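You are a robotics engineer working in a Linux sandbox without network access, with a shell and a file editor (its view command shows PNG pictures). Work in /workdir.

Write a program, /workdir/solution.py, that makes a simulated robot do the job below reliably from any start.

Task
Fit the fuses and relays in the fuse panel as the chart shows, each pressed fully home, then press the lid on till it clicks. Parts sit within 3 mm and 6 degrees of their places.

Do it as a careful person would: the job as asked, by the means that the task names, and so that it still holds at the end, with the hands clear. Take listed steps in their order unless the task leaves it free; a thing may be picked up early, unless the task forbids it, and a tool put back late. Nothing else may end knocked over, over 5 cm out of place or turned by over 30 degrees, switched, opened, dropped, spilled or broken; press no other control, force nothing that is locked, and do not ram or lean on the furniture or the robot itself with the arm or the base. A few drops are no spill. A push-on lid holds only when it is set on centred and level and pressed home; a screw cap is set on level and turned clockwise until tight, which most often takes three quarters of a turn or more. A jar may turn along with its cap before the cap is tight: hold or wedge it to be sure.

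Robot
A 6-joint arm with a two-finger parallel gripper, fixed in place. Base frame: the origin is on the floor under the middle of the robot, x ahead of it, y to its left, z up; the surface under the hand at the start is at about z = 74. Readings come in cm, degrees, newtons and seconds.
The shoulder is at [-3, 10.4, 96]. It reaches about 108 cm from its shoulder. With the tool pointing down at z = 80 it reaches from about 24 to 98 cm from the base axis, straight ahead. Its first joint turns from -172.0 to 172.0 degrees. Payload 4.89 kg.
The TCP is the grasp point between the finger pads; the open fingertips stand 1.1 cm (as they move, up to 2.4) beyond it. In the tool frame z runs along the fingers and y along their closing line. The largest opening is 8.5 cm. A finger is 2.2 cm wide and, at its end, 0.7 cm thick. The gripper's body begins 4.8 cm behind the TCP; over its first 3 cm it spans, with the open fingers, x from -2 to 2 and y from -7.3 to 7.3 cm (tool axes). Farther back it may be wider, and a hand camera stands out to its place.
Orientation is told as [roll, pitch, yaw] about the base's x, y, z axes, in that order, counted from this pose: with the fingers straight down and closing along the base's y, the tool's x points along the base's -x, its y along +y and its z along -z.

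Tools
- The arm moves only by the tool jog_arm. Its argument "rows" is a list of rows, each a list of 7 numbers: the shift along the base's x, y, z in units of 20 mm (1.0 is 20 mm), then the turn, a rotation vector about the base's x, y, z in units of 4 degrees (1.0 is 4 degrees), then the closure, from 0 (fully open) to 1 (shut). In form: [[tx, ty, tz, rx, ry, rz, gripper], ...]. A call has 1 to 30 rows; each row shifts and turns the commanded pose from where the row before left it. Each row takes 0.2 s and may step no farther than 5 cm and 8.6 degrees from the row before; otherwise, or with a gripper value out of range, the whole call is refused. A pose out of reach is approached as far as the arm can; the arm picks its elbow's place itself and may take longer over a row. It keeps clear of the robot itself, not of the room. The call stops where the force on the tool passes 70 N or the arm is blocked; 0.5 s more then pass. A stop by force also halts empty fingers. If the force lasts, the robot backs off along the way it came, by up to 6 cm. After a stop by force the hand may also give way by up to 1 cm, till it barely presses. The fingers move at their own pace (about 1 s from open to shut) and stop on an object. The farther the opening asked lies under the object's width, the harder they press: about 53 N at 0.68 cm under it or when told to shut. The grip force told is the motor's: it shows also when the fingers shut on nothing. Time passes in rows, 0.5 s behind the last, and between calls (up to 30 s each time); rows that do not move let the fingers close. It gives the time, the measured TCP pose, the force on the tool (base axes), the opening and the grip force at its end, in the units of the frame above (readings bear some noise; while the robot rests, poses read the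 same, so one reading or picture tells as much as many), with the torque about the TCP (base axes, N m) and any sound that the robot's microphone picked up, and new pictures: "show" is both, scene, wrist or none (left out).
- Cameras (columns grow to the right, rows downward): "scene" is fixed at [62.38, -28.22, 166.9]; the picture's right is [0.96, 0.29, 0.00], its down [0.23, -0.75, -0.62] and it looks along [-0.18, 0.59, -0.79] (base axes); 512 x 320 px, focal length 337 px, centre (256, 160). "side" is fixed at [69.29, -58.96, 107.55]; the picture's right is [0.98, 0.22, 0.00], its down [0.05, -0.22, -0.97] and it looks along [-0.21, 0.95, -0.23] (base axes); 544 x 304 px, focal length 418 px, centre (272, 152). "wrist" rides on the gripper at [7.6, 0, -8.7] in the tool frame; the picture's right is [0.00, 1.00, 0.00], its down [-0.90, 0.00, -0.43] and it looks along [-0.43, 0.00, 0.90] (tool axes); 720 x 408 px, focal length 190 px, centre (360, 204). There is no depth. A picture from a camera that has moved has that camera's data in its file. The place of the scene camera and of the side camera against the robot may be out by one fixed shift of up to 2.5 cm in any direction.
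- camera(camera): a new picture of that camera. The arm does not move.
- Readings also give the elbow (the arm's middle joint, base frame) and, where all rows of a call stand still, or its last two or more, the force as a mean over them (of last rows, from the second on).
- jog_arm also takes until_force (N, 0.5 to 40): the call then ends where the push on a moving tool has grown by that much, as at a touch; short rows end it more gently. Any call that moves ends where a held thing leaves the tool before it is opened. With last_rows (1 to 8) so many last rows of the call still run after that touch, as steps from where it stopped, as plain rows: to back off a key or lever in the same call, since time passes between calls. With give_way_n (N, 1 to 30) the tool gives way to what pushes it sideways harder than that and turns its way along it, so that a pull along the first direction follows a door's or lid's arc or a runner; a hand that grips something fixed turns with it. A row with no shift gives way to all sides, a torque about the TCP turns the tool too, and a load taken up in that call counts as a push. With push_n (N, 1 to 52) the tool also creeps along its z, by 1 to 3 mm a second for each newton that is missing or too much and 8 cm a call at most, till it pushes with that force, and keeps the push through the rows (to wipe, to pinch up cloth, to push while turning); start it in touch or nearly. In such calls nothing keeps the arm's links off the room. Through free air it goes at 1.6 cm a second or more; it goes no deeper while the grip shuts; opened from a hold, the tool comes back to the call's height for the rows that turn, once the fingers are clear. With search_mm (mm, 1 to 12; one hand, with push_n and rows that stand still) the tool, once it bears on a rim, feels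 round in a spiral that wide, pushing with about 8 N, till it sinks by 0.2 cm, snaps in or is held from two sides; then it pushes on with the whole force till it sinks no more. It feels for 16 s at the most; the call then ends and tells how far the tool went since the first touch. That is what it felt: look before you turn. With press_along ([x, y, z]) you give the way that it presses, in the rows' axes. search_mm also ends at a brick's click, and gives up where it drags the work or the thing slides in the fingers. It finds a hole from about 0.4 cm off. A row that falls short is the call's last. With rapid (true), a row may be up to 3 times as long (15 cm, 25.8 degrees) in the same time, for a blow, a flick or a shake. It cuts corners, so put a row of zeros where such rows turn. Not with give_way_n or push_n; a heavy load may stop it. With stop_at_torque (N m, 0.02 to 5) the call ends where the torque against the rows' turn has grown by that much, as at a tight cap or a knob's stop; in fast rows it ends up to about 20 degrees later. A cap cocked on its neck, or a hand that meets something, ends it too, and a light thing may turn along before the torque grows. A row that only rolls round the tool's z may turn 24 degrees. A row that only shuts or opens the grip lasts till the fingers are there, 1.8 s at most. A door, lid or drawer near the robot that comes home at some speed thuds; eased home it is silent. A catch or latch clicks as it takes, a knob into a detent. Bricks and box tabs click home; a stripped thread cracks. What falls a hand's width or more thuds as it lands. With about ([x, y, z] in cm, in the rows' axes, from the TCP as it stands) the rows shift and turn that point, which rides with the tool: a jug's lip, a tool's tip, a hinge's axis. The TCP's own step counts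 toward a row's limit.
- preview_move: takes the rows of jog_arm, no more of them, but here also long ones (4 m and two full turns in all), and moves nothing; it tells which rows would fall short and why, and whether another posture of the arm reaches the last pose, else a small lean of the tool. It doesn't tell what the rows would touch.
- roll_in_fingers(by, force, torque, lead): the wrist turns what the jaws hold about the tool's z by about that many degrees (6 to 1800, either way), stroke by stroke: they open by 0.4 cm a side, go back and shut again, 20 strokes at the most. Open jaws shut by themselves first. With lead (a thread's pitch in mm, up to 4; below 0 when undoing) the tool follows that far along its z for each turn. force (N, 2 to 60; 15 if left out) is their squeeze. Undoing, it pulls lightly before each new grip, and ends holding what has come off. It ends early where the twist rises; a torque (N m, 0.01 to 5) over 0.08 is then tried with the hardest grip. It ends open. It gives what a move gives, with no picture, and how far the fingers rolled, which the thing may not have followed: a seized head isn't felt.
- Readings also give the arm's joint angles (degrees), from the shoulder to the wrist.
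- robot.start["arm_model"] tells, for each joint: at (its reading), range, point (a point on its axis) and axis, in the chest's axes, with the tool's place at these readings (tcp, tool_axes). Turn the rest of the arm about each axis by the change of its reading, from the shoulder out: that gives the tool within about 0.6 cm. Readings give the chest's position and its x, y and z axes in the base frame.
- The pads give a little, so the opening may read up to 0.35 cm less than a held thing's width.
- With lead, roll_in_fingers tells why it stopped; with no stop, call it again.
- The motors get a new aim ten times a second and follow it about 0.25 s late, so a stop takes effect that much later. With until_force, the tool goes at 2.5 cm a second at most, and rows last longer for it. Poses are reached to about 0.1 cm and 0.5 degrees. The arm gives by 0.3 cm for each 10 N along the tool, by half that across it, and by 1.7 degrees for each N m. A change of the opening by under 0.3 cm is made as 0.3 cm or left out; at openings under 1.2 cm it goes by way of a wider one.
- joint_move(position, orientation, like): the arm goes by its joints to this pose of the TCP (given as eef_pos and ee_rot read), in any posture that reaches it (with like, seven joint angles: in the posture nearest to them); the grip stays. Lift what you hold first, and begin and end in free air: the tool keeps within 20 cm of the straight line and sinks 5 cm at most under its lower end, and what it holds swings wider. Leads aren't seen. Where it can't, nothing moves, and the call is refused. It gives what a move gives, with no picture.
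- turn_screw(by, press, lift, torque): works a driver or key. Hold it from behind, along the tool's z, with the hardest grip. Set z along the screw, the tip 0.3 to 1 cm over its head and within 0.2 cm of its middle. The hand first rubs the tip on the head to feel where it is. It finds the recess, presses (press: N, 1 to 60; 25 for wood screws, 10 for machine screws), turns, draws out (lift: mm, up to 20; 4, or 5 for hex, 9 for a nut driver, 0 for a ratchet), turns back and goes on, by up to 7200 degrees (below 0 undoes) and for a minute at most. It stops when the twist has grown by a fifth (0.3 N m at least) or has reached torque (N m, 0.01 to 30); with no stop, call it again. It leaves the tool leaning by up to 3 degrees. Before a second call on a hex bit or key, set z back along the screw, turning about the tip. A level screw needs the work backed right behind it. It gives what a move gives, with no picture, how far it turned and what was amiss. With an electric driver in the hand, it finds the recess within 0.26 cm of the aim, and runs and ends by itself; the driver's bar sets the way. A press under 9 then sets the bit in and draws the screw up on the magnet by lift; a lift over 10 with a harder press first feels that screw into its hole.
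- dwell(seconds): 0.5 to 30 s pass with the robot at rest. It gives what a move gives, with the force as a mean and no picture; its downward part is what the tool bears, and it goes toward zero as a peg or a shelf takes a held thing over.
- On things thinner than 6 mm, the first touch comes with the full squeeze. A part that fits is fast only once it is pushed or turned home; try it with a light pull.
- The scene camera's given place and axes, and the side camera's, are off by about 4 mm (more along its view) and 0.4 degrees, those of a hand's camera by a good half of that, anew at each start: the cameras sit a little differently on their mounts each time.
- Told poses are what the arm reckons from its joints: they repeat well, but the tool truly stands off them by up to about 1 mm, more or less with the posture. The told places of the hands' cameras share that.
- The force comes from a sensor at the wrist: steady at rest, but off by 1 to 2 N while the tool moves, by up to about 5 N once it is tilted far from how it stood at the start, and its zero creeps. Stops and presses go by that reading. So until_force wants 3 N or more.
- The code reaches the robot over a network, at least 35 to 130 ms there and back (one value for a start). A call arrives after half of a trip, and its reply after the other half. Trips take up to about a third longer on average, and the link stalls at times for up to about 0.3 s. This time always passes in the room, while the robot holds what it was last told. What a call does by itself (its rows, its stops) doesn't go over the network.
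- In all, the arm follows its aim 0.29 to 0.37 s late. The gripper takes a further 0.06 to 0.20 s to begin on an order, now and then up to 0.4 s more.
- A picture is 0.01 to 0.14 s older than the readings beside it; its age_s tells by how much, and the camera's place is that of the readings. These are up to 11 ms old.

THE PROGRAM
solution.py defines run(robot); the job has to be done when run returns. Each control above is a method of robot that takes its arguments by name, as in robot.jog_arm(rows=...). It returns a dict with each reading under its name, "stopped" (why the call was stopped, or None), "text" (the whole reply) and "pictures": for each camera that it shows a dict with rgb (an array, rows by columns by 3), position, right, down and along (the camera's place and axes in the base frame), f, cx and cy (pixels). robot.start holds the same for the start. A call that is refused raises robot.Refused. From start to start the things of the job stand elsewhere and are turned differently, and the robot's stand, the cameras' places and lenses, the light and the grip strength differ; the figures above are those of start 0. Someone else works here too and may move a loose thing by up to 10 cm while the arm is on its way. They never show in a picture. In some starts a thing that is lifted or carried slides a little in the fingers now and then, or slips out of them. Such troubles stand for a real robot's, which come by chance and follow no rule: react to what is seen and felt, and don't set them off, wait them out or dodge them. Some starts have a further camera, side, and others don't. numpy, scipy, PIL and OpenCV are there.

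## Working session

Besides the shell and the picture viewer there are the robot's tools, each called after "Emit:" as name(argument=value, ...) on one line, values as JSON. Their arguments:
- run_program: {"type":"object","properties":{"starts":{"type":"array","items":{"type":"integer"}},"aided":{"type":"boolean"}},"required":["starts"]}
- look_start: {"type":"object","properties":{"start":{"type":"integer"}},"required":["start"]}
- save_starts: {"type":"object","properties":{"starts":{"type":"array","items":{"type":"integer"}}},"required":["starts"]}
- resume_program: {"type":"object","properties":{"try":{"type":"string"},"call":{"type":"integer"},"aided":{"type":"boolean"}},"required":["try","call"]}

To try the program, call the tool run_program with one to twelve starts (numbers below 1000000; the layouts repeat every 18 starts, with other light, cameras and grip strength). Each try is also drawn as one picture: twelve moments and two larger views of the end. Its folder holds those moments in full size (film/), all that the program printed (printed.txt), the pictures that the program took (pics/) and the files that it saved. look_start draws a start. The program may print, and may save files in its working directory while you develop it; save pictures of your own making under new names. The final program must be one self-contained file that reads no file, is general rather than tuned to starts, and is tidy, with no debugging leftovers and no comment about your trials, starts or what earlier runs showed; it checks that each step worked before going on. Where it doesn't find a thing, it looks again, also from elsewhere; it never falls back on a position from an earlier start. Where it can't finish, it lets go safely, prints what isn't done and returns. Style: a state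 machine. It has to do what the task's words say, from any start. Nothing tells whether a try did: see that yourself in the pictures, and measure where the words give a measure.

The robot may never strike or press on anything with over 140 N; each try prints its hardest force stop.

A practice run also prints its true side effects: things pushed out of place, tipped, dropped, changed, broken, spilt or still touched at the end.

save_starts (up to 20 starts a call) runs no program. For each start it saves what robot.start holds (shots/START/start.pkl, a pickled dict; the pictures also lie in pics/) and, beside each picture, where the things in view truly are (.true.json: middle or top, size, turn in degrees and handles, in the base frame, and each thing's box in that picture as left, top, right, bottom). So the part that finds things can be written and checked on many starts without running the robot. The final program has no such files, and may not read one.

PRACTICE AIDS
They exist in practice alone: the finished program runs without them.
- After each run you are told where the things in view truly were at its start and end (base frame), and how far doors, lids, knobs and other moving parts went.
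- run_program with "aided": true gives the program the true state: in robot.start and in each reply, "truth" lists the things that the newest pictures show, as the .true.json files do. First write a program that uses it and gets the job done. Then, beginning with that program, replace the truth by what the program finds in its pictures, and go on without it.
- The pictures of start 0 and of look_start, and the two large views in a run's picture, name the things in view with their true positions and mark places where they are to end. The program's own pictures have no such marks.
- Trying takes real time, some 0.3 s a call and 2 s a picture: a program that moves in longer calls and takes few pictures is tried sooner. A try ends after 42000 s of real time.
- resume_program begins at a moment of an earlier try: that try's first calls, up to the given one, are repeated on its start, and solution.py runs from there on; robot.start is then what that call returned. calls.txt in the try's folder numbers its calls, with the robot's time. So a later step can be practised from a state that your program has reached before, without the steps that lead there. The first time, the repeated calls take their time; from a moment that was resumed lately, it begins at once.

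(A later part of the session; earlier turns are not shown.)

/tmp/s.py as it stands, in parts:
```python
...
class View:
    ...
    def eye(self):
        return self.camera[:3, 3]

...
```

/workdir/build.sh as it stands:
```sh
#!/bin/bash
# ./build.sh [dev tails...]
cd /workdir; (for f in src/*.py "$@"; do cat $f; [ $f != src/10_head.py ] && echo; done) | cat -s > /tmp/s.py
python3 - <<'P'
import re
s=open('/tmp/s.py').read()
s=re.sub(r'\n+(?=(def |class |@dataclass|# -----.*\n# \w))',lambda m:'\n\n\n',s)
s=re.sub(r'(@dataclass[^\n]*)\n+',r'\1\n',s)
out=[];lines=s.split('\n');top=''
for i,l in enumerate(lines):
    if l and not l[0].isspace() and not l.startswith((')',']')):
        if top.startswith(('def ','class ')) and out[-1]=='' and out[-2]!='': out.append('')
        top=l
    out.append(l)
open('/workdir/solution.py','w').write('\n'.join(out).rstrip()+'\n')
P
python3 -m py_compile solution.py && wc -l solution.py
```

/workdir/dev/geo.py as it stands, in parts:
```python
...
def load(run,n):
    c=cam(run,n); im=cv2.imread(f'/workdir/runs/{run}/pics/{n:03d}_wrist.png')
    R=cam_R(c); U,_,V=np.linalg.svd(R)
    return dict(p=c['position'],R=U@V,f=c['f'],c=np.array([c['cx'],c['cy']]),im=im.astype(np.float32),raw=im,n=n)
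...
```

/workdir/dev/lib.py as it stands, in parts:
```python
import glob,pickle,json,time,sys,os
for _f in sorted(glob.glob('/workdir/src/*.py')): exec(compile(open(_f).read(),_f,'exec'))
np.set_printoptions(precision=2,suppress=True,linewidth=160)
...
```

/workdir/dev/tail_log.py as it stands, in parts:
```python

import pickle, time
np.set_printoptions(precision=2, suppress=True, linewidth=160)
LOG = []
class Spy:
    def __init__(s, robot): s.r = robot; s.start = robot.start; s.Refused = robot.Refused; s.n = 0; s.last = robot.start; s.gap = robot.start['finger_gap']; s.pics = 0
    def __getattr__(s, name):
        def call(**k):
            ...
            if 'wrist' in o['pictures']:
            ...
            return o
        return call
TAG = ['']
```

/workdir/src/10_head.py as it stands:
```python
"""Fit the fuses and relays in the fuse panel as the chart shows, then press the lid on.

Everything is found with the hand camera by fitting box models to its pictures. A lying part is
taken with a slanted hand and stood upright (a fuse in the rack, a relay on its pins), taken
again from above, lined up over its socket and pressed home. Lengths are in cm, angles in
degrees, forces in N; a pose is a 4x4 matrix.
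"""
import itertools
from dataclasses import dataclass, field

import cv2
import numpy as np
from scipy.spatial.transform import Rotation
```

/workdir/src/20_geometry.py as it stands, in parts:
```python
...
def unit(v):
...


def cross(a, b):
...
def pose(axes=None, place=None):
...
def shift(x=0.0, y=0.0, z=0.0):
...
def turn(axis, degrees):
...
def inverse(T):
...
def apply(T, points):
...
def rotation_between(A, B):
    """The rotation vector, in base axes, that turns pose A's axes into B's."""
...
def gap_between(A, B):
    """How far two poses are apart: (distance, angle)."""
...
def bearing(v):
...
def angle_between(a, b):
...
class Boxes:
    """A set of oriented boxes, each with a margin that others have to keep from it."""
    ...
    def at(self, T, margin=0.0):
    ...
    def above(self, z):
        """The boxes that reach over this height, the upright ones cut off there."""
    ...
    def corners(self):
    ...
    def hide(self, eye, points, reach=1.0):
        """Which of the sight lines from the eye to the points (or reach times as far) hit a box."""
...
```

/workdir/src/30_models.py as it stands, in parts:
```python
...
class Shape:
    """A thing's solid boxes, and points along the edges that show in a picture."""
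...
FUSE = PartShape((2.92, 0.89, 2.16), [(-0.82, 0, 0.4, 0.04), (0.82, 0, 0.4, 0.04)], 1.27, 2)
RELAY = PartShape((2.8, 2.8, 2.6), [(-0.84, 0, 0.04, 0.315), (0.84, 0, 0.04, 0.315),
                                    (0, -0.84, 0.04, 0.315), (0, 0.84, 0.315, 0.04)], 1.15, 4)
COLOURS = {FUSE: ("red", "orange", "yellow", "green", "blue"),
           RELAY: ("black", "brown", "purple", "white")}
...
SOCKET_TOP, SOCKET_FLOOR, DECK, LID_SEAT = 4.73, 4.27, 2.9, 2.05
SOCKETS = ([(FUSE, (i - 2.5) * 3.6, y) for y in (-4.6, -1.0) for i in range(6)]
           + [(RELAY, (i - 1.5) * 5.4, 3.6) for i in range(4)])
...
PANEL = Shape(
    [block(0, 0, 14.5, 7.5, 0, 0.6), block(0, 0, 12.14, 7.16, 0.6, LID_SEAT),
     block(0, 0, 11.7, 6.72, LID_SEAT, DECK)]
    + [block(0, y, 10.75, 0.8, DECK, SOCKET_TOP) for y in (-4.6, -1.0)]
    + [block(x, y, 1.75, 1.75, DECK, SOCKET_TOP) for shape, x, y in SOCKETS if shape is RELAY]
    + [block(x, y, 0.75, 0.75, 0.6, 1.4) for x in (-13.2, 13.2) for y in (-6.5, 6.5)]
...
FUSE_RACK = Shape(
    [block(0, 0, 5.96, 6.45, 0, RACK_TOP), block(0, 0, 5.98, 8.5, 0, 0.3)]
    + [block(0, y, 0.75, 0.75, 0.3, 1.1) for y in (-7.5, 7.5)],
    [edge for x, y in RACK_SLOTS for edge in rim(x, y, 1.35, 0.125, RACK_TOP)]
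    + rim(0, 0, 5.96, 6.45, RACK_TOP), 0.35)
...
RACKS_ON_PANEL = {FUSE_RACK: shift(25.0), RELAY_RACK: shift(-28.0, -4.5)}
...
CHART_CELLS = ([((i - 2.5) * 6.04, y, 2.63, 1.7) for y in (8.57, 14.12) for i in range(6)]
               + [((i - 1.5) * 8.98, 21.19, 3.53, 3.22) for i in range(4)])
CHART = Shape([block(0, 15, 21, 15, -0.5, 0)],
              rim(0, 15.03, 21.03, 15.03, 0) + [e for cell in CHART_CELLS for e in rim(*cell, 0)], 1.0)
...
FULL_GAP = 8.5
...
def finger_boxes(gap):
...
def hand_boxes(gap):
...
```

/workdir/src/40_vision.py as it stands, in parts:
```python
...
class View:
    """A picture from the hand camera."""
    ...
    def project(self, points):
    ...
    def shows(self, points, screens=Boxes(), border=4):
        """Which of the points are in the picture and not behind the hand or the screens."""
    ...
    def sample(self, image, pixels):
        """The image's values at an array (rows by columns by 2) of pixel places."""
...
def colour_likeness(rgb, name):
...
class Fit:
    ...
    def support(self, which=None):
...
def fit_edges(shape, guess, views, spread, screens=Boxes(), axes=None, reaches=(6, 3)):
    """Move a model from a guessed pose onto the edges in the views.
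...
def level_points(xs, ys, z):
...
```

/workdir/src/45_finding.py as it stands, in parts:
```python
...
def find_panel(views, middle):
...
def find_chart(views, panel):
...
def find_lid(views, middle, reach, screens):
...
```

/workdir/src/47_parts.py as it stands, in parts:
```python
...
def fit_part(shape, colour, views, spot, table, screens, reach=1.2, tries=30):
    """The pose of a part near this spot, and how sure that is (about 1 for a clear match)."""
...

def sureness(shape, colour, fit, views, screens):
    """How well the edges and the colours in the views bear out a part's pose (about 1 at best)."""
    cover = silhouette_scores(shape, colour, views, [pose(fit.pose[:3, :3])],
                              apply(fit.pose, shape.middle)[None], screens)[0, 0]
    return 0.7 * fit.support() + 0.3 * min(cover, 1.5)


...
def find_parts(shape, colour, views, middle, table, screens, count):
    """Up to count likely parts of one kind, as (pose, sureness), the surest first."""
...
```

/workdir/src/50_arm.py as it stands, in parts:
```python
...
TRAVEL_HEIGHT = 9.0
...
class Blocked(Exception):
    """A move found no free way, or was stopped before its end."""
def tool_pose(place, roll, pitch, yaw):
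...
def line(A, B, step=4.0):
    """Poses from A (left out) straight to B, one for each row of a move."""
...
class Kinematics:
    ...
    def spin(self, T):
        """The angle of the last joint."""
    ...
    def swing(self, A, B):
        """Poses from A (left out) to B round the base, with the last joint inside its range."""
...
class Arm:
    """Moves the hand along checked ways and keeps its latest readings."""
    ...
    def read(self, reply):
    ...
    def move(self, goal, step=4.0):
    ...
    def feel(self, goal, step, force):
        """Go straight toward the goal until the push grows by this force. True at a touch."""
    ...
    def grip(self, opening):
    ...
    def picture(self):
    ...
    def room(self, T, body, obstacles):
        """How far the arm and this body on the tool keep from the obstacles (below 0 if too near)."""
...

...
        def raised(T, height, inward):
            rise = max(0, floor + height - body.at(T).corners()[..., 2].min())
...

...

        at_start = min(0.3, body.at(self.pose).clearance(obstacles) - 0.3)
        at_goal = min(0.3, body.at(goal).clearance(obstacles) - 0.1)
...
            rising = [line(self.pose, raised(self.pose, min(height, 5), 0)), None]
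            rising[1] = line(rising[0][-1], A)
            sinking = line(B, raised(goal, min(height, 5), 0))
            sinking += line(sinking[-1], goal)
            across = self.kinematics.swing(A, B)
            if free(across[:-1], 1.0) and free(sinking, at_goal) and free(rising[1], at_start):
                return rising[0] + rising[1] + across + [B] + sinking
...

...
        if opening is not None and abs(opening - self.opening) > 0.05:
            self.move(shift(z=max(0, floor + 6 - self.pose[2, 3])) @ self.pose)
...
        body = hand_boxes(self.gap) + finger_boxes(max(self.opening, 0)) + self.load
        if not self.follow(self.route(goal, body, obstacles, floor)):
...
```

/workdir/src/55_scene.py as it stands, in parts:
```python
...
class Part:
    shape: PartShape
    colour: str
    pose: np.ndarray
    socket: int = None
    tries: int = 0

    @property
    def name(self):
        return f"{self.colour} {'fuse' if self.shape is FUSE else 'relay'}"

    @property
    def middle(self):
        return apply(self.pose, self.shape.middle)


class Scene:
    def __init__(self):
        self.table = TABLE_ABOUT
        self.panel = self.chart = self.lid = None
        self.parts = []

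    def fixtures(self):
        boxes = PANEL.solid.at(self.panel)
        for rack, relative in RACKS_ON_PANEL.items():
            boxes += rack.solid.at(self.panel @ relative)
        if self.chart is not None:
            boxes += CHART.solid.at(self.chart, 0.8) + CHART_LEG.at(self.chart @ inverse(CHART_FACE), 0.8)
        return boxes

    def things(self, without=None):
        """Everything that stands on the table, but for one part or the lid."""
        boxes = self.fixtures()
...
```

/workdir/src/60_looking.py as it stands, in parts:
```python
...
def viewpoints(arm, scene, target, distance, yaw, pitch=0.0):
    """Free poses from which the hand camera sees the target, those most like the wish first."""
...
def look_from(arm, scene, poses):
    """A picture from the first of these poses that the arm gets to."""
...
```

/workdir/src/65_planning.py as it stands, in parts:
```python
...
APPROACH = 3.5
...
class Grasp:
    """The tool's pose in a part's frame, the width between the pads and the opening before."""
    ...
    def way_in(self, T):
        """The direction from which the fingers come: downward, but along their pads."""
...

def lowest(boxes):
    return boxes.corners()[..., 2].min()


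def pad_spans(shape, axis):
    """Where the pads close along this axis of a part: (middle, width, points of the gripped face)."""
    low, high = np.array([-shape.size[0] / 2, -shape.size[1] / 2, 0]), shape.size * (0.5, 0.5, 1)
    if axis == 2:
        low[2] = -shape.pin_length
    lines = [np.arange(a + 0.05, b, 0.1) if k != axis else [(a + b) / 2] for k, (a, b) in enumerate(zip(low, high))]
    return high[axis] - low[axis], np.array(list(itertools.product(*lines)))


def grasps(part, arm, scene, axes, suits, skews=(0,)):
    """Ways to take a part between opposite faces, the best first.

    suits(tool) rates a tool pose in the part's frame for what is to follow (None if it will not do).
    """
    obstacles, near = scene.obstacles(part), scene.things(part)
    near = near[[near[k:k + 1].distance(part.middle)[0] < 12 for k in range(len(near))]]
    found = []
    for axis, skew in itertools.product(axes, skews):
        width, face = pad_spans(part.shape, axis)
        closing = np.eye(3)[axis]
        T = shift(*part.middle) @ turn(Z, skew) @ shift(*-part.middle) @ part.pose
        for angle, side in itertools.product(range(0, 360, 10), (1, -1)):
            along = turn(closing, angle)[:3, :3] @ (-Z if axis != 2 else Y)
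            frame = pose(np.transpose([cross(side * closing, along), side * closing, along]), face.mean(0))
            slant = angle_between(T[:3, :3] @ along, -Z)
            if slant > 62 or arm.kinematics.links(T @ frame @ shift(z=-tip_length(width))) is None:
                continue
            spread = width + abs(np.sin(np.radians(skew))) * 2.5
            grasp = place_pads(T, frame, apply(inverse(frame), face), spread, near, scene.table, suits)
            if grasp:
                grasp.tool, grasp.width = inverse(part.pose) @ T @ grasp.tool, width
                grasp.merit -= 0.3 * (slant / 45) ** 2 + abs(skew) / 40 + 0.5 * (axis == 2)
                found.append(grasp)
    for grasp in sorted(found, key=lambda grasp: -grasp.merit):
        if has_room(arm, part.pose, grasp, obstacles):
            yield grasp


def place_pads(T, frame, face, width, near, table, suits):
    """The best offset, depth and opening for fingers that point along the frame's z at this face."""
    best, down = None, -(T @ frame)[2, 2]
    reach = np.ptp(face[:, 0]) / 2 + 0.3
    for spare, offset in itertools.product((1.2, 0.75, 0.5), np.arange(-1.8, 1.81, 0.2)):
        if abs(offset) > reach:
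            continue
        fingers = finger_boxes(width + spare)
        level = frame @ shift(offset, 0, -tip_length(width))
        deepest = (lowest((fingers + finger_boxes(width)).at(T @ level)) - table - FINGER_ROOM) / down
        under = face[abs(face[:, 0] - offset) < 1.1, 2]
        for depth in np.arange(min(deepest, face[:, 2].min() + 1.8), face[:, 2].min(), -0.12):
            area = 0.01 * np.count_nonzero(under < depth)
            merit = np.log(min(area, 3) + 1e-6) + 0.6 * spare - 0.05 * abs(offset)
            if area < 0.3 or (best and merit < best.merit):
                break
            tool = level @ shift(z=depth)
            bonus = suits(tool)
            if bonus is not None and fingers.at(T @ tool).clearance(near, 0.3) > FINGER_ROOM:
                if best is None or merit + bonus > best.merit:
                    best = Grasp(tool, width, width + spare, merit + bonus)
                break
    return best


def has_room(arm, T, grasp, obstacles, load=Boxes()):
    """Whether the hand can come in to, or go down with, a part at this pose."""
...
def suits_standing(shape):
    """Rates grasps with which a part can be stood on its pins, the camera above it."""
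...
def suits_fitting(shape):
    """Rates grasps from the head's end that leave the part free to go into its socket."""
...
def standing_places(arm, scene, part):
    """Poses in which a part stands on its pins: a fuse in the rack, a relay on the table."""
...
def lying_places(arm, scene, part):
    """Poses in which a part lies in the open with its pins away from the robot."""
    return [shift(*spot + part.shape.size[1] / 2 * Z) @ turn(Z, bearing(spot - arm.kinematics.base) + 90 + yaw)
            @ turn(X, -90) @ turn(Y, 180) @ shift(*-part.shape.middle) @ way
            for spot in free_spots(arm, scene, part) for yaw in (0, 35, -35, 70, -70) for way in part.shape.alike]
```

View /workdir/v/a.png

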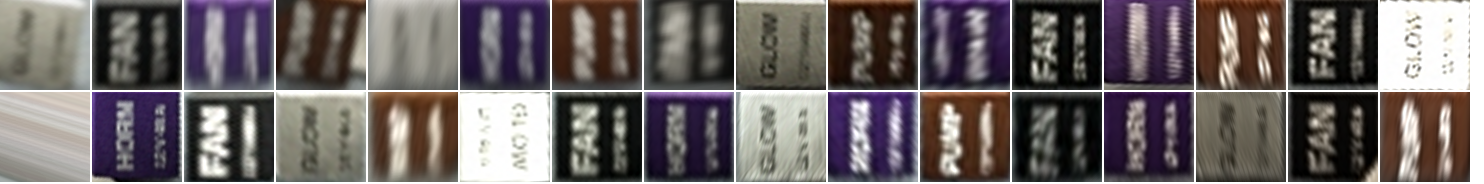

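```bash
cd /workdir; python3 - <<'E'
p='/workdir/src/47_parts.py'; s=open(p).read()
s=s.replace('''def sureness(''','''def settle(shape, colour, T, sure, views, table, screens):
    """The part's pose set square on a face (and on the table), if the views allow that."""
    up = np.round(T[2, :3])
    if abs(up).sum() != 1 or angle_between(T[:3, :3] @ up, Z) > 7:
        return T, sure
    middle, tilt = apply(T, shape.middle), T[:3, :3] @ up
    square = shift(*middle) @ turn(cross(tilt, Z), angle_between(tilt, Z)) @ shift(*-middle) @ T
    aloft = lowest(shape.solid.at(square)) - table
    if abs(aloft) < 0.3:
        square = shift(z=-aloft) @ square
    spread = (0.3, 0.3, 0.01 if abs(aloft) < 0.3 else 0.2, 0.05, 0.05, 4)
    fit = fit_edges(shape, square, views, spread, screens, reaches=(3,))
    settled = sureness(shape, colour, fit, views, screens)
    return (fit.pose, settled) if settled > sure - 0.04 else (T, sure)


def sureness(''',1)
s=s.replace('''                break
    return best
''','''                break
    return settle(shape, colour, *best, views, table, screens)
''')
s+='''

def keyed(T, views):
    """A relay's pose turned so that its head reads from -y, and how clear that is (over 0.3 is clear).

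    The name fills the back half of the head; the front half has a blank strip and a thin line.
    """
    ink = 0
    steps = np.linspace(-1.1, 1.1, 23)
    for view in views:
        face = apply(T, np.stack(np.meshgrid(steps, steps, [RELAY.size[2]]), -1)[:, :, 0])
        facing = unit(view.eye - face[11, 11]) @ T[:3, 2]
        if facing > 0.5 and view.shows(face).all():
            colours = view.sample(view.rgb, view.project(face))
            plain = np.median(np.vstack([colours[0], colours[-1], colours[:, 0], colours[:, -1]]), 0)
            ink = ink + facing * np.linalg.norm(colours - plain, axis=2)
    if np.isscalar(ink):
        return T, 0.0
    rows = [np.rot90(ink, k)[:, 3:-3].mean(1) for k in range(4)]
    scores = [(row[13:18].mean() - row[7:11].mean()) / (ink.mean() + 1) for row in rows]
    return T @ RELAY.alike[np.argmax(scores)], max(scores) - sorted(scores)[-2]
'''
open(p,'w').write(s)
p='/workdir/src/65_planning.py'; s=open(p).read()
s=s.replace('''def lowest(boxes):
    return boxes.corners()[..., 2].min()


''','')
s=s.replace("(middle, width, points of the gripped face)","(width, points of the gripped face)")
s=s.replace('''                grasp.merit -= 0.3 * (slant / 45) ** 2 + abs(skew) / 40 + 0.5 * (axis == 2)
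''','''                grasp.merit -= (0.3 * (slant / 45) ** 2 + abs(skew) / 40 + 0.5 * (axis == 2)
                                + min(gap_between(arm.pose, T @ frame)[1], 30) / 150
                                + abs(arm.kinematics.spin(T @ frame)) / 600)
''')
open(p,'w').write(s)
p='/workdir/src/20_geometry.py'; s=open(p).read()
s+='''

def lowest(boxes):
    return boxes.corners()[..., 2].min()
'''
open(p,'w').write(s)
p='/workdir/src/45_finding.py'; s=open(p).read()
s+='''

def read_chart(view, chart):
    """The colour that the chart shows for each socket (None where it is hidden or unclear)."""
    def colour_at(points):
        points = apply(chart, points)
        shown = view.shows(points, border=2) & ~view.hand.at(np.eye(4), 0).hide(view.eye + 0.4 * X, points)
        if shown.mean() > 0.5:
            return np.median(view.sample(view.rgb, view.project(points[shown])[None])[0], 0)

    paper, wanted = colour_at(level_points(np.arange(-15, 16, 6), (11.3, 17), 0)), []
    for (shape, _, _), (x, y, half_x, half_y) in zip(SOCKETS, CHART_CELLS):
        edge_x, edge_y = half_x - 0.5, half_y - 0.45
        rgb = colour_at(level_points((x - edge_x, x + edge_x), np.linspace(y - edge_y, y + edge_y, 7), 0))
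        if rgb is None or paper is None:
            wanted.append(None)
        elif shape is RELAY and np.ptp(rgb / paper) < 0.2:
            wanted.append("black" if (rgb / paper).mean() < 0.65 else "white")
        else:
            likes = {name: colour_likeness(rgb[None, None], name)[0, 0] for name in COLOURS[shape] if name in HUES}
            wanted.append(max(likes, key=likes.get) if max(likes.values()) > 0.5 else None)
    return wanted
'''
s=s.replace(" & ~view.hand.at(np.eye(4), 0).hide(view.eye + 0.4 * X, points)","")
open(p,'w').write(s)
p='/workdir/src/50_arm.py'; s=open(p).read()
a=s.index('    def route(self'); 
s=s[:a]+'''    def route(self, goal, body, obstacles, floor):
        """A free way to the goal: up, across at a safe height (drawn in if need be) and down."""
        def raised(T, height, inward=0):
            rise = max(0, floor + height - lowest(body.at(T)))
            return shift(*(rise * Z - inward * unit((T[:3, 3] - self.kinematics.base) * (1, 1, 0)))) @ T

        def free(poses, need):
            return all(self.room(T, body, obstacles) > need for T in poses)

        at_start = min(0.3, self.room(self.pose, body, obstacles) - 0.3)
        at_goal = min(0.3, self.room(goal, body, obstacles) - 0.1)
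        distance, angle = gap_between(self.pose, goal)
        if distance < 5 and angle < 20 and free(line(self.pose, goal, 1.0), min(at_start, at_goal)):
            return line(self.pose, goal, 2.0)
        over_start, over_goal = raised(self.pose, TRAVEL_HEIGHT - 2), raised(goal, TRAVEL_HEIGHT - 2)
        leaving, arriving = line(self.pose, over_start, 3.0), line(over_goal, goal, 2.0)
        if at_goal > -np.inf and free(arriving, at_goal):
            for inward, height in itertools.product((0, 4, 12, 24), TRAVEL_HEIGHT + np.array([0, 6, 14, 22])):
                A, B = raised(self.pose, height, inward), raised(goal, height, inward)
                up, across, down = line(over_start, A), self.kinematics.swing(A, B), line(B, over_goal)
                if free(across[1:-1], 0.8) and free(down, at_goal) and (at_start == -np.inf or free(up, at_start)):
                    return leaving + up + across + [B] + down + arriving
        raise Blocked("no free way")

    def travel(self, goal, obstacles, floor, opening=None):
        """Go to the goal clear of the obstacles; floor is the table's height."""
        widest = self.gap if opening is None else max(self.gap, opening)
        way = self.route(goal, hand_boxes(widest) + finger_boxes(opening or self.gap) + self.load, obstacles, floor)
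        self.opening = opening or self.opening
        if not self.follow(way):
            raise Blocked(self.stopped)
        distance, angle = gap_between(self.pose, goal)
        if distance > 0.6 or angle > 2:
            raise Blocked("the arm fell short")
        if opening and abs(self.gap - opening) > 0.3:
            self.grip(opening)
'''
open(p,'w').write(s)
p='/workdir/src/55_scene.py'; s=open(p).read()
s=s.replace('''    socket: int = None
    tries: int = 0
''','''    sure: float
    socket: int = None
    tries: int = 0
''')
s=s.replace('''        self.parts = []
''','''        self.parts = []
        self.wanted = [None] * len(SOCKETS)

    def seat(self, socket):
        """The pose of a part that is home in this socket."""
        _, x, y = SOCKETS[socket]
        return self.panel @ shift(x, y, SOCKET_FLOOR)

    def open_sockets(self, colour=None):
        filled = [part.socket for part in self.parts]
        return [k for k, wanted in enumerate(self.wanted) if k not in filled and colour in (None, wanted)]
''')
open(p,'w').write(s)
E
cat > src/70_job.py <<'E'

# ---------------------------------------------------------------------------------------------
# The job, as a state machine: each state does one step, checks it and names the next state
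# ---------------------------------------------------------------------------------------------

SURE = 0.55
SQUEEZE = 0.65


class Stuck(Exception):
    """The job cannot go on."""


class Job:
    def __init__(self, robot):
        self.arm, self.scene = Arm(robot), Scene()
        self.views = []
        self.part = self.grasp = self.purpose = None
        self.part_views = []

    def travel(self, goal, opening=None, without=None):
        self.arm.travel(goal, self.scene.obstacles(without), self.scene.table, opening)

    def look_at(self, target, distance, yaw, pitch=0.0):
        return look_from(self.arm, self.scene, viewpoints(self.arm, self.scene, target, distance, yaw, pitch))

    @property
    def front(self):
        """The hand's yaw at which the camera is toward the panel's front."""
        return bearing(self.scene.panel[:3, 1])

    # Getting to know the scene

    def overview(self):
        """Find the panel, the chart and the lid from high above."""
        arm, scene = self.arm, self.scene
        foot = arm.kinematics.base * (1, 1, 0) + scene.table * Z
        for radius, pitch, headings in ((46, -14, (-10, 25, 60)), (58, -5, (45, 5, -35)), (36, 0, (-60, 15, 85))):
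            for heading in sorted(headings, key=lambda h: abs(h - bearing(arm.pose[:3, 3] - foot))):
                place = foot + apply(turn(Z, heading), (radius, 0, 34))
                arm.travel(tool_pose(place, 0, pitch, heading), Boxes(), scene.table + 19)
                self.views.append(arm.picture())
            panel = find_panel(self.views[-3:], foot + apply(turn(Z, np.mean(headings)), (62, 0, 0)))
            chart = find_chart(self.views[-3:], panel.pose)
            if min(panel.support(), chart.support()) > 0.5:
                scene.panel, scene.chart = panel.pose, chart.pose
                lid = find_lid(self.views[-3:], apply(scene.panel, (-20, 5, 0)), 40, scene.fixtures())
                scene.lid = lid.pose if lid.support() > 0.5 else None
                return self.calibrate
        raise Stuck("the panel and its chart were not found")

    def calibrate(self):
        """Look at the panel from all round, to place it and the hand camera exactly."""
        scene = self.scene
        looks = ((8, 90, -25), (4, 130, 0), (8, 0, 10), (0, 0, -25), (8, -90, -25), (-4, -90, 0), (-4, -150, 0))
        views = [self.look_at(apply(scene.panel, (x, 0, 4)), 19, self.front + yaw, pitch) for x, yaw, pitch in looks]
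        scene.panel = calibrate(self.arm.lens, views, scene.panel, 1.0)
        scene.table = scene.panel[2, 3]
        self.views += views
        return self.read_chart

    def read_chart(self):
        scene = self.scene
        for x, y, distance, yaw in ((0, 14, 30, 0), (0, 18, 34, 0), (-8, 16, 28, 20), (8, 16, 28, -20)):
            view = self.look_at(apply(scene.chart, (x, y, 0)), distance, self.front + yaw, -35)
            fit = fit_edges(CHART, scene.chart, [view], (1, 1, 0.2, 0.3, 0.3, 3), reaches=(10, 5, 3))
            if fit.support() > 0.5:
                scene.chart = fit.pose
                scene.wanted = [old or new for old, new in zip(scene.wanted, read_chart(view, scene.chart))]
            if all(scene.wanted):
                return self.survey
        raise Stuck("the chart could not be read")

    def survey(self):
        """Look over the table for the parts that the open sockets still lack."""
        scene = self.scene
        stations = [(x, 11) for x in (-36, -12, 12, 34)] + [(x, -17) for x in (34, 12, -12, -36)]
        self.views += [self.look_at(apply(scene.panel, (x, y, 0)), 28, self.front, 5) for x, y in stations]
        screens = scene.things()
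        found = [Part(shape, colour, T, sure) for shape in COLOURS for colour in COLOURS[shape]
                 for T, sure in find_parts(shape, colour, self.views, scene.panel[:3, 3], scene.table, screens,
                                           len(scene.open_sockets(colour)))]
        for part in sorted(found, key=lambda part: np.linalg.norm(part.middle - scene.panel[:3, 3]) / 200 - part.sure):
            lacking = len(scene.open_sockets(part.colour)) > sum(p.colour == part.colour for p in scene.parts)
            if lacking and part.sure > 0.3 and all(np.linalg.norm(part.middle - p.middle) > 1.5 for p in scene.parts):
                scene.parts.append(part)
        return self.choose

    # Handling one part

    def choose(self):
        """Pick the next part: those beside the panel first, while the panel is still low."""
        scene = self.scene
        loose = [part for part in scene.parts if part.socket is None and part.tries < 6]
        if not loose:
            return None
        self.part = min(loose, key=lambda part: (part.tries, PANEL.solid.at(scene.panel).distance(part.middle)[0]))
        return self.inspect

    def refit(self, views):
        """Fit the part anew in these views. True if it is clearly there."""
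        part, scene = self.part, self.scene
        T, sure = fit_part(part.shape, part.colour, views, part.middle, scene.table, scene.things(part))
        if sure > SURE:
            part.pose, part.sure, self.part_views = T, sure, views
        return sure > SURE

    def inspect(self):
        """Look at the part closely."""
        self.arm.opening = FULL_GAP
        views = []
        for yaw in (-40, 40, 0):
            views.append(self.look_at(self.part.middle, 18, self.front + yaw, -12))
            if self.refit(views[-2:]):
                return self.take
        self.part.tries += 1
        return self.choose

    def plans(self):
        """What may be done with the part, as (next state, grasp), the most useful first."""
        arm, scene, part = self.arm, self.scene, self.part
        if part.pose[2, 2] > 0.7:
            T, clear = keyed(part.pose, self.part_views) if part.shape is RELAY else (part.pose, 1)
            part.pose = T
            if clear > 0.3:
                seat = scene.seat(scene.open_sockets(part.colour)[0])
                for grasp in grasps(part, arm, scene, (1,) if part.shape is FUSE else (0, 1), suits_fitting(part.shape)):
                    if self.free_place(grasp, [seat @ way for way in part.shape.alike[:2 if part.shape is FUSE else 1]]) is not None:
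                        yield self.insert, grasp
        for grasp in grasps(part, arm, scene, (0,) if part.shape is FUSE else (0, 1), suits_standing(part.shape)):
            if self.free_place(grasp, standing_places(arm, scene, part)) is not None:
                yield self.stand, grasp
        for axes, skews in (((0, 1, 2), (0,)), ((0, 1, 2), (-28, -15, 15, 28))):
            for grasp in grasps(part, arm, scene, axes, lambda tool: 0, skews):
                if self.free_place(grasp, lying_places(arm, scene, part)) is not None:
                    yield self.lay, grasp

    def free_place(self, grasp, places):
        """The first of these poses at which the hand can put the part down (None if there is none)."""
        obstacles = self.scene.obstacles(self.part)
        letting_go = Grasp(grasp.tool, grasp.width, grasp.width + 0.7, 0)
        for T in places:
            hand = T @ grasp.tool
            if (hand[2, 2] < -0.45 and abs(self.arm.kinematics.spin(hand)) < 150
                    and has_room(self.arm, shift(z=0.1) @ T, letting_go, obstacles)):
                return T

    def take(self):
        """Hover over the part, look once more, then go down, grip and lift."""
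        arm, part = self.arm, self.part
        for looks in range(4):
            self.purpose, grasp = next(self.plans(), (None, None))
            if grasp is None:
                part.tries += 1
                return self.choose
            goal, back = part.pose @ grasp.tool, -grasp.way_in(part.pose)
            distance, angle = gap_between(arm.pose, shift(*APPROACH * back) @ goal)
            self.travel(shift(*APPROACH * back) @ goal, grasp.opening)
            if looks and distance < 1.5 and angle < 15:
                break
            if not self.refit(self.part_views[-2:] + [arm.picture()]):
                part.tries += 1
                return self.inspect
        arm.move(shift(*1.2 * back) @ goal, 1.0)
        if arm.feel(goal, 0.15, 4):
            short = (arm.pose - goal)[:3, 3] @ back
            arm.move(shift(*(0.2 if short < 0.3 else APPROACH) * back) @ arm.pose, 1.0)
            if short >= 0.3:
                part.tries += 1
                return self.inspect
        arm.grip(grasp.width - SQUEEZE)
        grasp.tool = inverse(part.pose) @ arm.pose
        self.grasp, arm.load = grasp, part.shape.solid.at(inverse(grasp.tool))
        arm.move(shift(*2 * back) @ arm.pose, 0.7)
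        arm.move(shift(z=3) @ arm.pose, 1.5)
        if not self.holding():
            return self.lost
        return self.purpose

    def holding(self, view=None):
        """Whether the part is between the pads; where it is, its place there is measured anew."""
        arm, part, grasp = self.arm, self.part, self.grasp
        if not -0.45 < arm.gap - grasp.width < 0.35:
            return False
        view = view or arm.picture()
        guess = view.tool @ inverse(grasp.tool)
        guess = shift(*-view.tool[:3, 1] * apply(inverse(grasp.tool), part.shape.middle)[1] * (abs(grasp.tool[2, 1]) < 0.5)) @ guess
        fit = fit_edges(part.shape, guess, [view], (0.2, 0.08, 0.2, 2, 6, 2), axes=view.tool[:3, :3], reaches=(8, 4))
        grasp.tool = inverse(fit.pose) @ view.tool
        arm.load = part.shape.solid.at(inverse(grasp.tool))
        return fit.support() > 0.35

    def lost(self):
        """The part is not in the hand as it should be."""
        self.arm.load = Boxes()
        self.arm.grip(FULL_GAP)
        self.part.tries += 1
        return self.inspect

    def let_go(self):
        arm = self.arm
        self.part.pose = arm.pose @ inverse(self.grasp.tool)
        arm.grip(self.grasp.width + 0.7)
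        arm.load = Boxes()
        arm.move(shift(z=APPROACH) @ arm.pose, 1.0)

    def set_down(self, places):
        """Put the part on the table at the first of these places that is free."""
        arm = self.arm
        T = self.free_place(self.grasp, places)
        self.travel(shift(z=3) @ T @ self.grasp.tool, without=self.part)
        if not self.holding():
            return self.lost
        goal = T @ self.grasp.tool
        arm.move(shift(z=0.8) @ goal, 1.0)
        if arm.feel(shift(z=-0.2) @ goal, 0.1, 3):
            arm.move(shift(z=0.12) @ arm.pose)
        self.let_go()
        return self.inspect

    def lay(self):
        return self.set_down(lying_places(self.arm, self.scene, self.part))

    def stand(self):
        arm, scene, part = self.arm, self.scene, self.part
        if part.shape is RELAY:
            return self.set_down(standing_places(arm, scene, part))
        T = self.free_place(self.grasp, standing_places(arm, scene, part))
        rack = scene.panel @ RACKS_ON_PANEL[FUSE_RACK]
        T = self.line_up(T, FUSE_RACK, rack, 1.5)
        if T is None:
            return self.lost
        touched = arm.feel(T @ self.grasp.tool, 0.08, 4)
        self.note("rack", touched, (arm.pose @ inverse(self.grasp.tool) - T)[:3, 3], arm.force)
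        self.let_go()
        return self.inspect

    def line_up(self, T, fixture, at, height):
        """Hold the part this high over a pose on a fixture, both as one picture shows them."""
        arm = self.arm
        self.travel(shift(z=height + 1.5) @ T @ self.grasp.tool, without=self.part)
        seen = T
        for _ in range(3):
            arm.move(shift(z=height) @ seen @ self.grasp.tool, 1.0)
            view = arm.picture()
            if not self.holding(view):
                return None
            held = view.tool @ inverse(self.grasp.tool)
            fit = fit_edges(fixture, at, [view], (0.15, 0.15, 0.1, 0.1, 0.1, 0.3),
                            self.scene.things(self.part)[len(self.scene.fixtures()):] + self.part.shape.solid.at(held), reaches=(3,))
            seen = fit.pose @ inverse(at) @ T
            off = apply(inverse(seen) @ held, (0, 0, -self.part.shape.pin_length))[:2]
            self.note("line up", off, rotation_between(seen, held), (seen - T)[:3, 3], fit.support())
            if abs(off).max() < 0.04:
                break
        return seen

    def insert(self):
        arm, scene, part = self.arm, self.scene, self.part
        socket = scene.open_sockets(part.colour)[0]
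        T = self.free_place(self.grasp, [scene.seat(socket) @ way for way in part.shape.alike[:2 if part.shape is FUSE else 1]])
        T = self.line_up(T, PANEL, scene.panel, 2.1)
        if T is None:
            return self.lost
        arm.move(shift(z=1.9) @ T @ self.grasp.tool, 1.0)
        self.mark()
        for force in (4, 10, 20, 35):
            touched = arm.feel(shift(z=-1.5) @ T @ self.grasp.tool, 0.08, force)
            arm.follow([], rest=3)
            self.note("insert", force, touched, (arm.pose @ inverse(self.grasp.tool) - T)[:3, 3], arm.force, arm.text.split("\n")[-3:])
        arm.move(shift(z=arm.force[2] / 27) @ arm.pose)
        self.let_go()
        part.socket, part.pose = socket, T
        return self.choose

    def note(self, *things):
        pass

    def mark(self):
        pass


def run(robot):
    job = Job(robot)
    state = job.overview
    while state:
        state = state()
E
cat > dev/tail_run.py <<'E'

import os, io, sys, traceback
G = globals()
class Pk(pickle.Pickler):
    def persistent_id(s, o):
        if isinstance(o, (type, Shape)):
            for k, v in G.items():
                if v is o and (isinstance(o, Shape) or o.__module__ == Shape.__module__): return k
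        if isinstance(o, Spy): return 'ROBOT'
class Un(pickle.Unpickler):
    def persistent_load(s, k): return G[k]
View.__getstate__ = lambda v: dict(vars(v), rgb=v.rgb.astype(np.uint8), maps={})
View.__setstate__ = lambda v, d: vars(v).update(d, rgb=d['rgb'].astype(np.float32))
OUT = open('trace.txt', 'w')
def say(*a):
    print(*[round(float(x), 2) if isinstance(x, (float, np.floating)) else x for x in a], file=OUT, flush=True)
def snap(job, state, robot):
    keep = job.views
    if robot.n > 60: job.views = keep[-8:]
    with open(f'state_{robot.n}.pkl', 'wb') as f: Pk(f).dump((job, state))
    job.views = keep
def note(job, *a): say('   ', *a)
Job.note = note
def mark(job): say('   mark', job.arm.robot.n); snap(job, None, job.arm.robot)
Job.mark = mark
_follow = Arm.follow
def follow(arm, poses, rest=2, **k):
    r = _follow(arm, poses, rest, **k)
    extra = [l for l in arm.text.split('\n') if not l.startswith(('clock', 'eef_pos', 'ee_rot', 'contact_force', 'torque', 'finger_gap', 'grasp_force', 'joint angles', 'elbow', 'chest', 'mean force', 'truth'))]
    if any(extra): say('      call', arm.robot.n, ' | '.join(extra)[:260], arm.force)
    return r
Arm.follow = follow
def run(robot):
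    global ROBOT
    ROBOT = robot = Spy(robot); t0 = time.time(); job = None
    try:
        if 'arm_model' in robot.start and robot.start['clock'] < 0.1: job = Job(robot); state = job.overview
        else:
            job, state = Un(open(RESUME, 'rb')).load(); robot.n = int(RESUME.split('_')[-1][:-4])
            if 'eef_pos' in robot.start: job.arm.read(robot.start)
            state = resumed(job, state)
        while state and not STOP(job, robot):
            TAG[0] = state.__name__
            if state.__name__ in SNAP: snap(job, state, robot)
            p = job.part
            say(f'{robot.n} pic {robot.pics} t {robot.last.get("clock")} {state.__name__}', *([p.name, 'tries', p.tries, 'sure', p.sure, 'at', apply(inverse(job.scene.panel), p.middle), 'axis', p.pose[:3, 2]] if p and state.__name__ != 'choose' else []))
            state = STEP(job, state)
    except Exception:
        say(traceback.format_exc()); print(traceback.format_exc()[-700:])
    finally:
        pickle.dump(dict(log=LOG, start=START(robot), res=dict(offset=job.arm.lens.offset, panel=job.scene.panel, chart=job.scene.chart, lid=job.scene.lid)), open('log.pkl', 'wb'))
        print('calls', robot.n, 'pics', robot.pics, 'wall', round(time.time() - t0), 'cpu', round(time.process_time()))
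def START(robot): return robot.start if 'arm_model' in robot.start and 'wrist' in robot.start['pictures'] else pickle.load(open(os.path.dirname(RESUME) + '/log.pkl', 'rb'))['start']
def STEP(job, state): return state()
def resumed(job, state): return state
def STOP(job, robot): return False
SNAP = ('choose', 'inspect')
RESUME = ''
E
cat > dev/opt.py <<'E'
def STOP(job, robot): return robot.n > 260
E
./build.sh dev/tail_log.py dev/tail_run.py dev/opt.py
```

```text
1629 solution.py
```

Emit:
run_program(starts=[0])

```text
start 0: the program ran to its end; ended at 414 s after 262 calls; force stops 0; side effects: none; picture: runs/008_start0/film.png
truly, at the start (base frame, cm): black relay middle [17.3, 53.8, 75.4], turned 133.0 degrees; brown relay middle [35.3, 46.4, 75.7], turned -135.0 degrees; purple relay middle [26.9, 41.4, 75.4], turned 84.0 degrees; white relay middle [20.1, 70.4, 75.4], turned 176.0 degrees; orange fuse middle [54.1, 53.8, 74.4], turned 18.0 degrees; green fuse middle [80.8, 25.1, 74.7], turned 104.0 degrees; blue fuse middle [41.7, 16.0, 74.4], turned 151.0 degrees; yellow fuse middle [51.4, 17.0, 74.4], turned -61.0 degrees; red fuse middle [88.2, 26.2, 74.4], turned 39.0 degrees; green fuse middle [43.4, 35.6, 74.4], turned 18.0 degrees; yellow fuse middle [77.8, 30.9, 74.4], turned -134.0 degrees; red fuse middle [63.8, 29.1, 74.8], turned 45.0 degrees; yellow fuse middle [71.2, 32.5, 74.5], turned -132.0 degrees; orange fuse middle [66.4, 13.2, 74.7], turned 9.0 degrees; green fuse middle [79.2, 12.6, 74.4], turned -103.0 degrees; blue fuse middle [80.2, 9.6, 74.4], turned 77.0 degrees
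truly, at the end (base frame, cm): black relay middle [17.3, 53.8, 75.4], turned 133.0 degrees; brown relay middle [35.3, 46.4, 75.7], turned -135.0 degrees; purple relay middle [26.9, 41.4, 75.4], turned 84.0 degrees; white relay middle [20.1, 70.4, 75.4], turned 176.0 degrees; orange fuse middle [54.1, 53.8, 74.4], turned 18.0 degrees; green fuse middle [80.8, 25.1, 74.7], turned 104.0 degrees; blue fuse middle [41.7, 16.0, 74.4], turned 151.0 degrees; yellow fuse middle [51.4, 17.0, 74.4], turned -61.0 degrees; red fuse middle [88.2, 26.2, 74.4], turned 39.0 degrees; green fuse middle [43.4, 35.6, 74.4], turned 18.0 degrees; yellow fuse middle [77.8, 30.9, 74.4], turned -134.0 degrees; red fuse middle [61.5, 3.5, 74.4], turned 93.0 degrees; yellow fuse middle [71.2, 32.5, 74.5], turned -132.0 degrees; orange fuse middle [66.4, 13.2, 74.7], turned 9.0 degrees; green fuse middle [79.2, 12.6, 74.4], turned -103.0 degrees; blue fuse middle [80.2, 9.6, 74.4], turned 77.0 degrees
calls 262 pics 72 wall 340 cpu 38
```

```bash
cd /workdir; wc -l src/*; cut -c1-220 runs/008_start0/trace.txt | head -70; ls runs/008_start0
```

```text
   14 src/10_head.py
  156 src/20_geometry.py
  136 src/30_models.py
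  277 src/40_vision.py
   92 src/45_finding.py
  144 src/47_parts.py
  179 src/50_arm.py
   62 src/55_scene.py
   30 src/60_looking.py
  143 src/65_planning.py
  287 src/70_job.py
 1520 total
0 pic 0 t 0.0 overview
      call 1 joints allow a turn about the tool's z of: [190.0, -150.0] [-0.98  0.9   0.76]
      call 3 joints allow a turn about the tool's z of: [190.0, -150.0] [-0.13  0.16  0.76]
      call 5 joints allow a turn about the tool's z of: [190.0, -150.0] [-0.72  0.3   0.57]
6 pic 3 t None calibrate
      call 7 joints allow a turn about the tool's z of: [300.0, -40.0] [-0.18  1.03  0.21]
      call 9 joints allow a turn about the tool's z of: [320.0, -20.0] [-0.42  1.16  0.49]
      call 11 joints allow a turn about the tool's z of: [190.0, -150.0] [-1.15  0.54 -0.53]
      call 13 joints allow a turn about the tool's z of: [190.0, -150.0] [-0.79  1.41  1.15]
      call 15 joints allow a turn about the tool's z of: [100.0, -250.0] [-1.4   0.52  0.02]
      call 17 joints allow a turn about the tool's z of: [100.0, -240.0] [-0.93  0.4   0.25]
      call 19 joints allow a turn about the tool's z of: [40.0, -310.0] [-0.73  0.97  0.19]
20 pic 10 t None read_chart
      call 21 joints allow a turn about the tool's z of: [190.0, -160.0] [-0.86  1.07  1.62]
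22 pic 11 t None survey
      call 23 joints allow a turn about the tool's z of: [160.0, -180.0] [-0.59  0.32  0.34]
      call 25 joints allow a turn about the tool's z of: [180.0, -170.0] [-0.98  0.22 -0.03]
      call 27 joints allow a turn about the tool's z of: [190.0, -150.0] [-0.6   0.68  0.04]
      call 29 joints allow a turn about the tool's z of: [210.0, -140.0] [-0.8   0.44 -0.11]
      call 31 joints allow a turn about the tool's z of: [220.0, -120.0] [-0.79  0.47  0.37]
      call 33 joints allow a turn about the tool's z of: [210.0, -140.0] [-0.92  0.55  0.2 ]
      call 35 joints allow a turn about the tool's z of: [180.0, -160.0] [-0.65  0.61 -0.45]
      call 37 joints allow a turn about the tool's z of: [150.0, -190.0] [-0.52  0.54  0.14]
38 pic 19 t None choose
38 pic 19 t None inspect red fuse tries 0 sure 0.96 at [15.67  0.2   0.58] axis [ 0.7  -0.7  -0.17]
      call 39 joints allow a turn about the tool's z of: [160.0, -180.0] [-0.69  0.6   1.13]
40 pic 20 t None take red fuse tries 0 sure 0.95 at [15.64  0.21  0.58] axis [ 0.7  -0.69 -0.19]
      call 41 joints allow a turn about the tool's z of: [110.0, -230.0] [-0.86  0.57  0.17]
      call 43 joints allow a turn about the tool's z of: [120.0, -230.0] [-0.49  0.51  0.54]
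      call 44 joints allow a turn about the tool's z of: [120.0, -230.0] [-0.59  0.67  0.87]
      call 45 joints allow a turn about the tool's z of: [120.0, -230.0] [-0.6  0.5  0.8]
      call 46 joints allow a turn about the tool's z of: [120.0, -230.0] [-0.69  0.48  0.87]
      call 47 joints allow a turn about the tool's z of: [120.0, -230.0] [-0.81  0.56  0.69]
      call 48 joints allow a turn about the tool's z of: [120.0, -230.0] [-0.69  0.74  0.5 ]
49 pic 22 t None lay red fuse tries 0 sure 0.95 at [15.64  0.21  0.59] axis [ 0.7  -0.69 -0.19]
      call 50 joints allow a turn about the tool's z of: [180.0, -160.0] [-1.09  0.09  0.34]
      call 52 joints allow a turn about the tool's z of: [180.0, -160.0] [-0.96  0.38  0.71]
      call 53 joints allow a turn about the tool's z of: [180.0, -160.0] [-0.5  0.2  0.1]
      call 54 joints allow a turn about the tool's z of: [180.0, -160.0] [-0.74  0.05  0.52]
      call 55 joints allow a turn about the tool's z of: [180.0, -160.0] [-0.87 -0.19  0.16]
55 pic 23 t 124.4 inspect red fuse tries 0 sure 0.95 at [ 32.04 -18.99   0.31] axis [ 1.    0.07 -0.  ]
      call 56 joints allow a turn about the tool's z of: [190.0, -160.0] [-0.31  0.63  0.91]
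57 pic 24 t None take red fuse tries 0 sure 0.9 at [ 31.94 -19.13   0.46] axis [ 1.    0.07 -0.  ]
      call 58 joints allow a turn about the tool's z of: [190.0, -160.0] [-0.9  -0.08  0.76]
      call 60 joints allow a turn about the tool's z of: [190.0, -160.0] [-0.69  0.14  0.59]
      call 61 joints allow a turn about the tool's z of: [190.0, -160.0] [-0.61  0.33  0.31]
      call 62 joints allow a turn about the tool's z of: [190.0, -160.0] [-1.   0.1  0.8]
      call 63 joints allow a turn about the tool's z of: [190.0, -160.0] [-1.04  0.43  0.7 ]
      call 64 joints allow a turn about the tool's z of: [190.0, -160.0] [-0.97  0.52  0.01]
      call 65 joints allow a turn about the tool's z of: [190.0, -160.0] [-0.58  0.12  0.4 ]
66 pic 26 t None lay red fuse tries 0 sure 0.92 at [ 31.95 -19.12   0.46] axis [ 1.    0.07 -0.  ]
      call 67 joints allow a turn about the tool's z of: [180.0, -160.0] [-0.55  0.31  0.77]
      call 69 joints allow a turn about the tool's z of: [180.0, -160.0] [-1.24  0.68  0.71]
      call 70 joints allow a turn about the tool's z of: [180.0, -160.0] [-0.3  0.1  1.1]
      call 71 joints allow a turn about the tool's z of: [180.0, -160.0] [-0.58  0.19  0.89]
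      call 72 joints allow a turn about the tool's z of: [180.0, -160.0] [-1.09  0.47  0.45]
72 pic 27 t 148.2 inspect red fuse tries 0 sure 0.92 at [ 31.97 -19.07   0.22] axis [ 1.    0.06 -0.01]
      call 73 joints allow a turn about the tool's z of: [190.0, -160.0] [-1.    0.48  1.02]
74 pic 28 t None take red fuse tries 0 sure 0.93 at [ 31.86 -19.17   0.46] axis [ 1.    0.05 -0.  ]
      call 75 joints allow a turn about the tool's z of: [180.0, -160.0] [-0.74  0.28  0.55]
      call 77 joints allow a turn about the tool's z of: [180.0, -160.0] [-0.38  0.43  0.44]
      call 78 joints allow a turn about the tool's z of: [180.0, -160.0] [-1.26  0.26  0.17]
      call 79 joints allow a turn about the tool's z of: [180.0, -160.0] [-0.5  0.7  1.1]
      call 80 joints allow a turn about the tool's z of: [180.0, -160.0] [-0.73  0.54  2.4 ]
      call 81 joints allow a turn about the tool's z of: [180.0, -160.0] [-0.59  0.76  0.13]
      call 82 joints allow a turn about the tool's z of: [180.0, -160.0] [-1.03  1.15  0.33]
83 pic 30 t None lay red fuse tries 0 sure 0.92 at [ 31.86 -19.18   0.46] axis [ 1.    0.06 -0.  ]
      call 84 joints allow a turn about the tool's z of: [180.0, -160.0] [-1.    0.87  0.23]
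      call 86 joints allow a turn about the tool's z of: [180.0, -160.0] [-0.4   0.2   0.69]
      call 87 joints allow a turn about the tool's z of: [180.0, -160.0] | stopped in row 11: the force on the tool changed by as much as was asked; the commanded pose now lies on the row's line, as far along as the tool
calls.txt
film
film.png
log.pkl
pics
printed.txt
solution.py
state_107.pkl
state_124.pkl
state_141.pkl
state_158.pkl
state_175.pkl
state_192.pkl
state_209.pkl
state_226.pkl
state_243.pkl
state_260.pkl
state_38.pkl
state_55.pkl
state_72.pkl
state_90.pkl
trace.txt
```

```bash
cd /workdir; python3 - <<'E'
p='/workdir/src/65_planning.py'; s=open(p).read()
s=s.replace('''bearing(spot - arm.kinematics.base) + 90 + yaw)
            @ turn(X, -90) @ turn(Y, 180) @ shift''','''bearing(spot - arm.kinematics.base) - 90 + yaw)
            @ turn(X, 90) @ shift''')
open(p,'w').write(s)
p='/workdir/dev/tail_run.py'; s=open(p).read()
s=s.replace("'mean force', 'truth'))]","'mean force', 'truth', 'joints allow'))]").replace("' | '.join(extra)[:260]","' | '.join(extra).replace('the force on the tool changed by as much as was asked','touch').split('; the commanded pose')[0][:200] + ' | '.join([''] + [e for e in extra[1:]])[:200]")
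open(p,'w').write(s)
E
cat > dev/st.py <<'E'
from lib import *
import lib
class Spy: pass
class Un(pickle.Unpickler):
    def persistent_load(s,k): return None if k=='ROBOT' else getattr(lib,k)
lib.View.__setstate__=lambda v,d: vars(v).update(d,rgb=d['rgb'].astype(np.float32))
lib.Job.note=lambda j,*a: print('  ',*a)
def state(run,n):
    f=glob.glob(f'/workdir/runs/{run}*/state_{n}.pkl')[0]
    return Un(open(f,'rb')).load()[0]
E
cd dev; sed -i "s/^for _f in sorted/__name__='lib'\nfor _f in sorted/" lib.py; python3 -c "
from st import *
j=state('008',55); p=j.part
p.pose=lying_places(j.arm,j.scene,p)[0]; t=time.time()
pu,g=next(j.plans()); print(pu,g,time.time()-t)
"; grep -c . ../runs/008_start0/trace.txt; grep 'stopped in' ../runs/008_start0/trace.txt | head -1
```

```text
<bound method Job.stand of <lib.Job object at 0x7f6f73259160>> Grasp(tool=array([[ 0.  , -1.  , -0.  ,  0.  ],
       [-0.64,  0.  , -0.77,  2.15],
       [ 0.77, -0.  , -0.64,  2.12],
       [ 0.  ,  0.  ,  0.  ,  1.  ]]), width=np.float64(2.92), opening=np.float64(4.12), merit=np.float64(-0.6043827029292311)) 0.1779167652130127
235
      call 87 joints allow a turn about the tool's z of: [180.0, -160.0] | stopped in row 11: the force on the tool changed by as much as was asked; the commanded pose now lies on the row's line, as far along as the tool got [-0.9  0.6  1.3]
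```

```bash
cd /workdir; cat > dev/opt.py <<'E'
def STOP(job, robot): return robot.n > 230
E
./build.sh dev/tail_log.py dev/tail_run.py dev/opt.py
```

```text
1629 solution.py
```

Emit:
run_program(starts=[0], aided=true)

```text
start 0: the program ran to its end; ended at 460 s after 231 calls; force stops 0; side effects: fp fuse0 is still touched; picture: runs/009_start0/film.png
truly, at the start (base frame, cm): black relay middle [17.3, 53.8, 75.4], turned 133.0 degrees; brown relay middle [35.3, 46.4, 75.7], turned -135.0 degrees; purple relay middle [26.9, 41.4, 75.4], turned 84.0 degrees; white relay middle [20.1, 70.4, 75.4], turned 176.0 degrees; orange fuse middle [54.1, 53.8, 74.4], turned 18.0 degrees; green fuse middle [80.8, 25.1, 74.7], turned 104.0 degrees; blue fuse middle [41.7, 16.0, 74.4], turned 151.0 degrees; yellow fuse middle [51.4, 17.0, 74.4], turned -61.0 degrees; red fuse middle [88.2, 26.2, 74.4], turned 39.0 degrees; green fuse middle [43.4, 35.6, 74.4], turned 18.0 degrees; yellow fuse middle [77.8, 30.9, 74.4], turned -134.0 degrees; red fuse middle [63.8, 29.1, 74.8], turned 45.0 degrees; yellow fuse middle [71.2, 32.5, 74.5], turned -132.0 degrees; orange fuse middle [66.4, 13.2, 74.7], turned 9.0 degrees; green fuse middle [79.2, 12.6, 74.4], turned -103.0 degrees; blue fuse middle [80.2, 9.6, 74.4], turned 77.0 degrees
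truly, at the end (base frame, cm): black relay middle [17.3, 53.8, 75.4], turned 133.0 degrees; brown relay middle [53.6, 44.1, 79.2], turned -45.0 degrees; purple relay middle [26.9, 41.4, 75.4], turned 84.0 degrees; white relay middle [20.1, 70.4, 75.4], turned 176.0 degrees; orange fuse middle [54.0, 53.8, 79.4], turned 18.0 degrees; green fuse middle [80.8, 25.1, 74.7], turned 104.0 degrees; blue fuse middle [41.7, 16.0, 74.4], turned 151.0 degrees; yellow fuse middle [51.4, 17.0, 74.4], turned -61.0 degrees; red fuse middle [88.2, 26.2, 74.4], turned 39.0 degrees; green fuse middle [64.4, 21.0, 76.3], turned -43.0 degrees; yellow fuse middle [77.8, 30.9, 74.4], turned -134.0 degrees; red fuse middle [66.7, 23.5, 76.2], turned -57.0 degrees; yellow fuse middle [64.5, 22.3, 77.7], turned -45.0 degrees; orange fuse middle [66.4, 13.2, 74.7], turned 9.0 degrees; green fuse middle [79.2, 12.6, 74.4], turned -103.0 degrees; blue fuse middle [80.2, 9.6, 74.4], turned 77.0 degrees
calls 231 pics 71 wall 371 cpu 41
```

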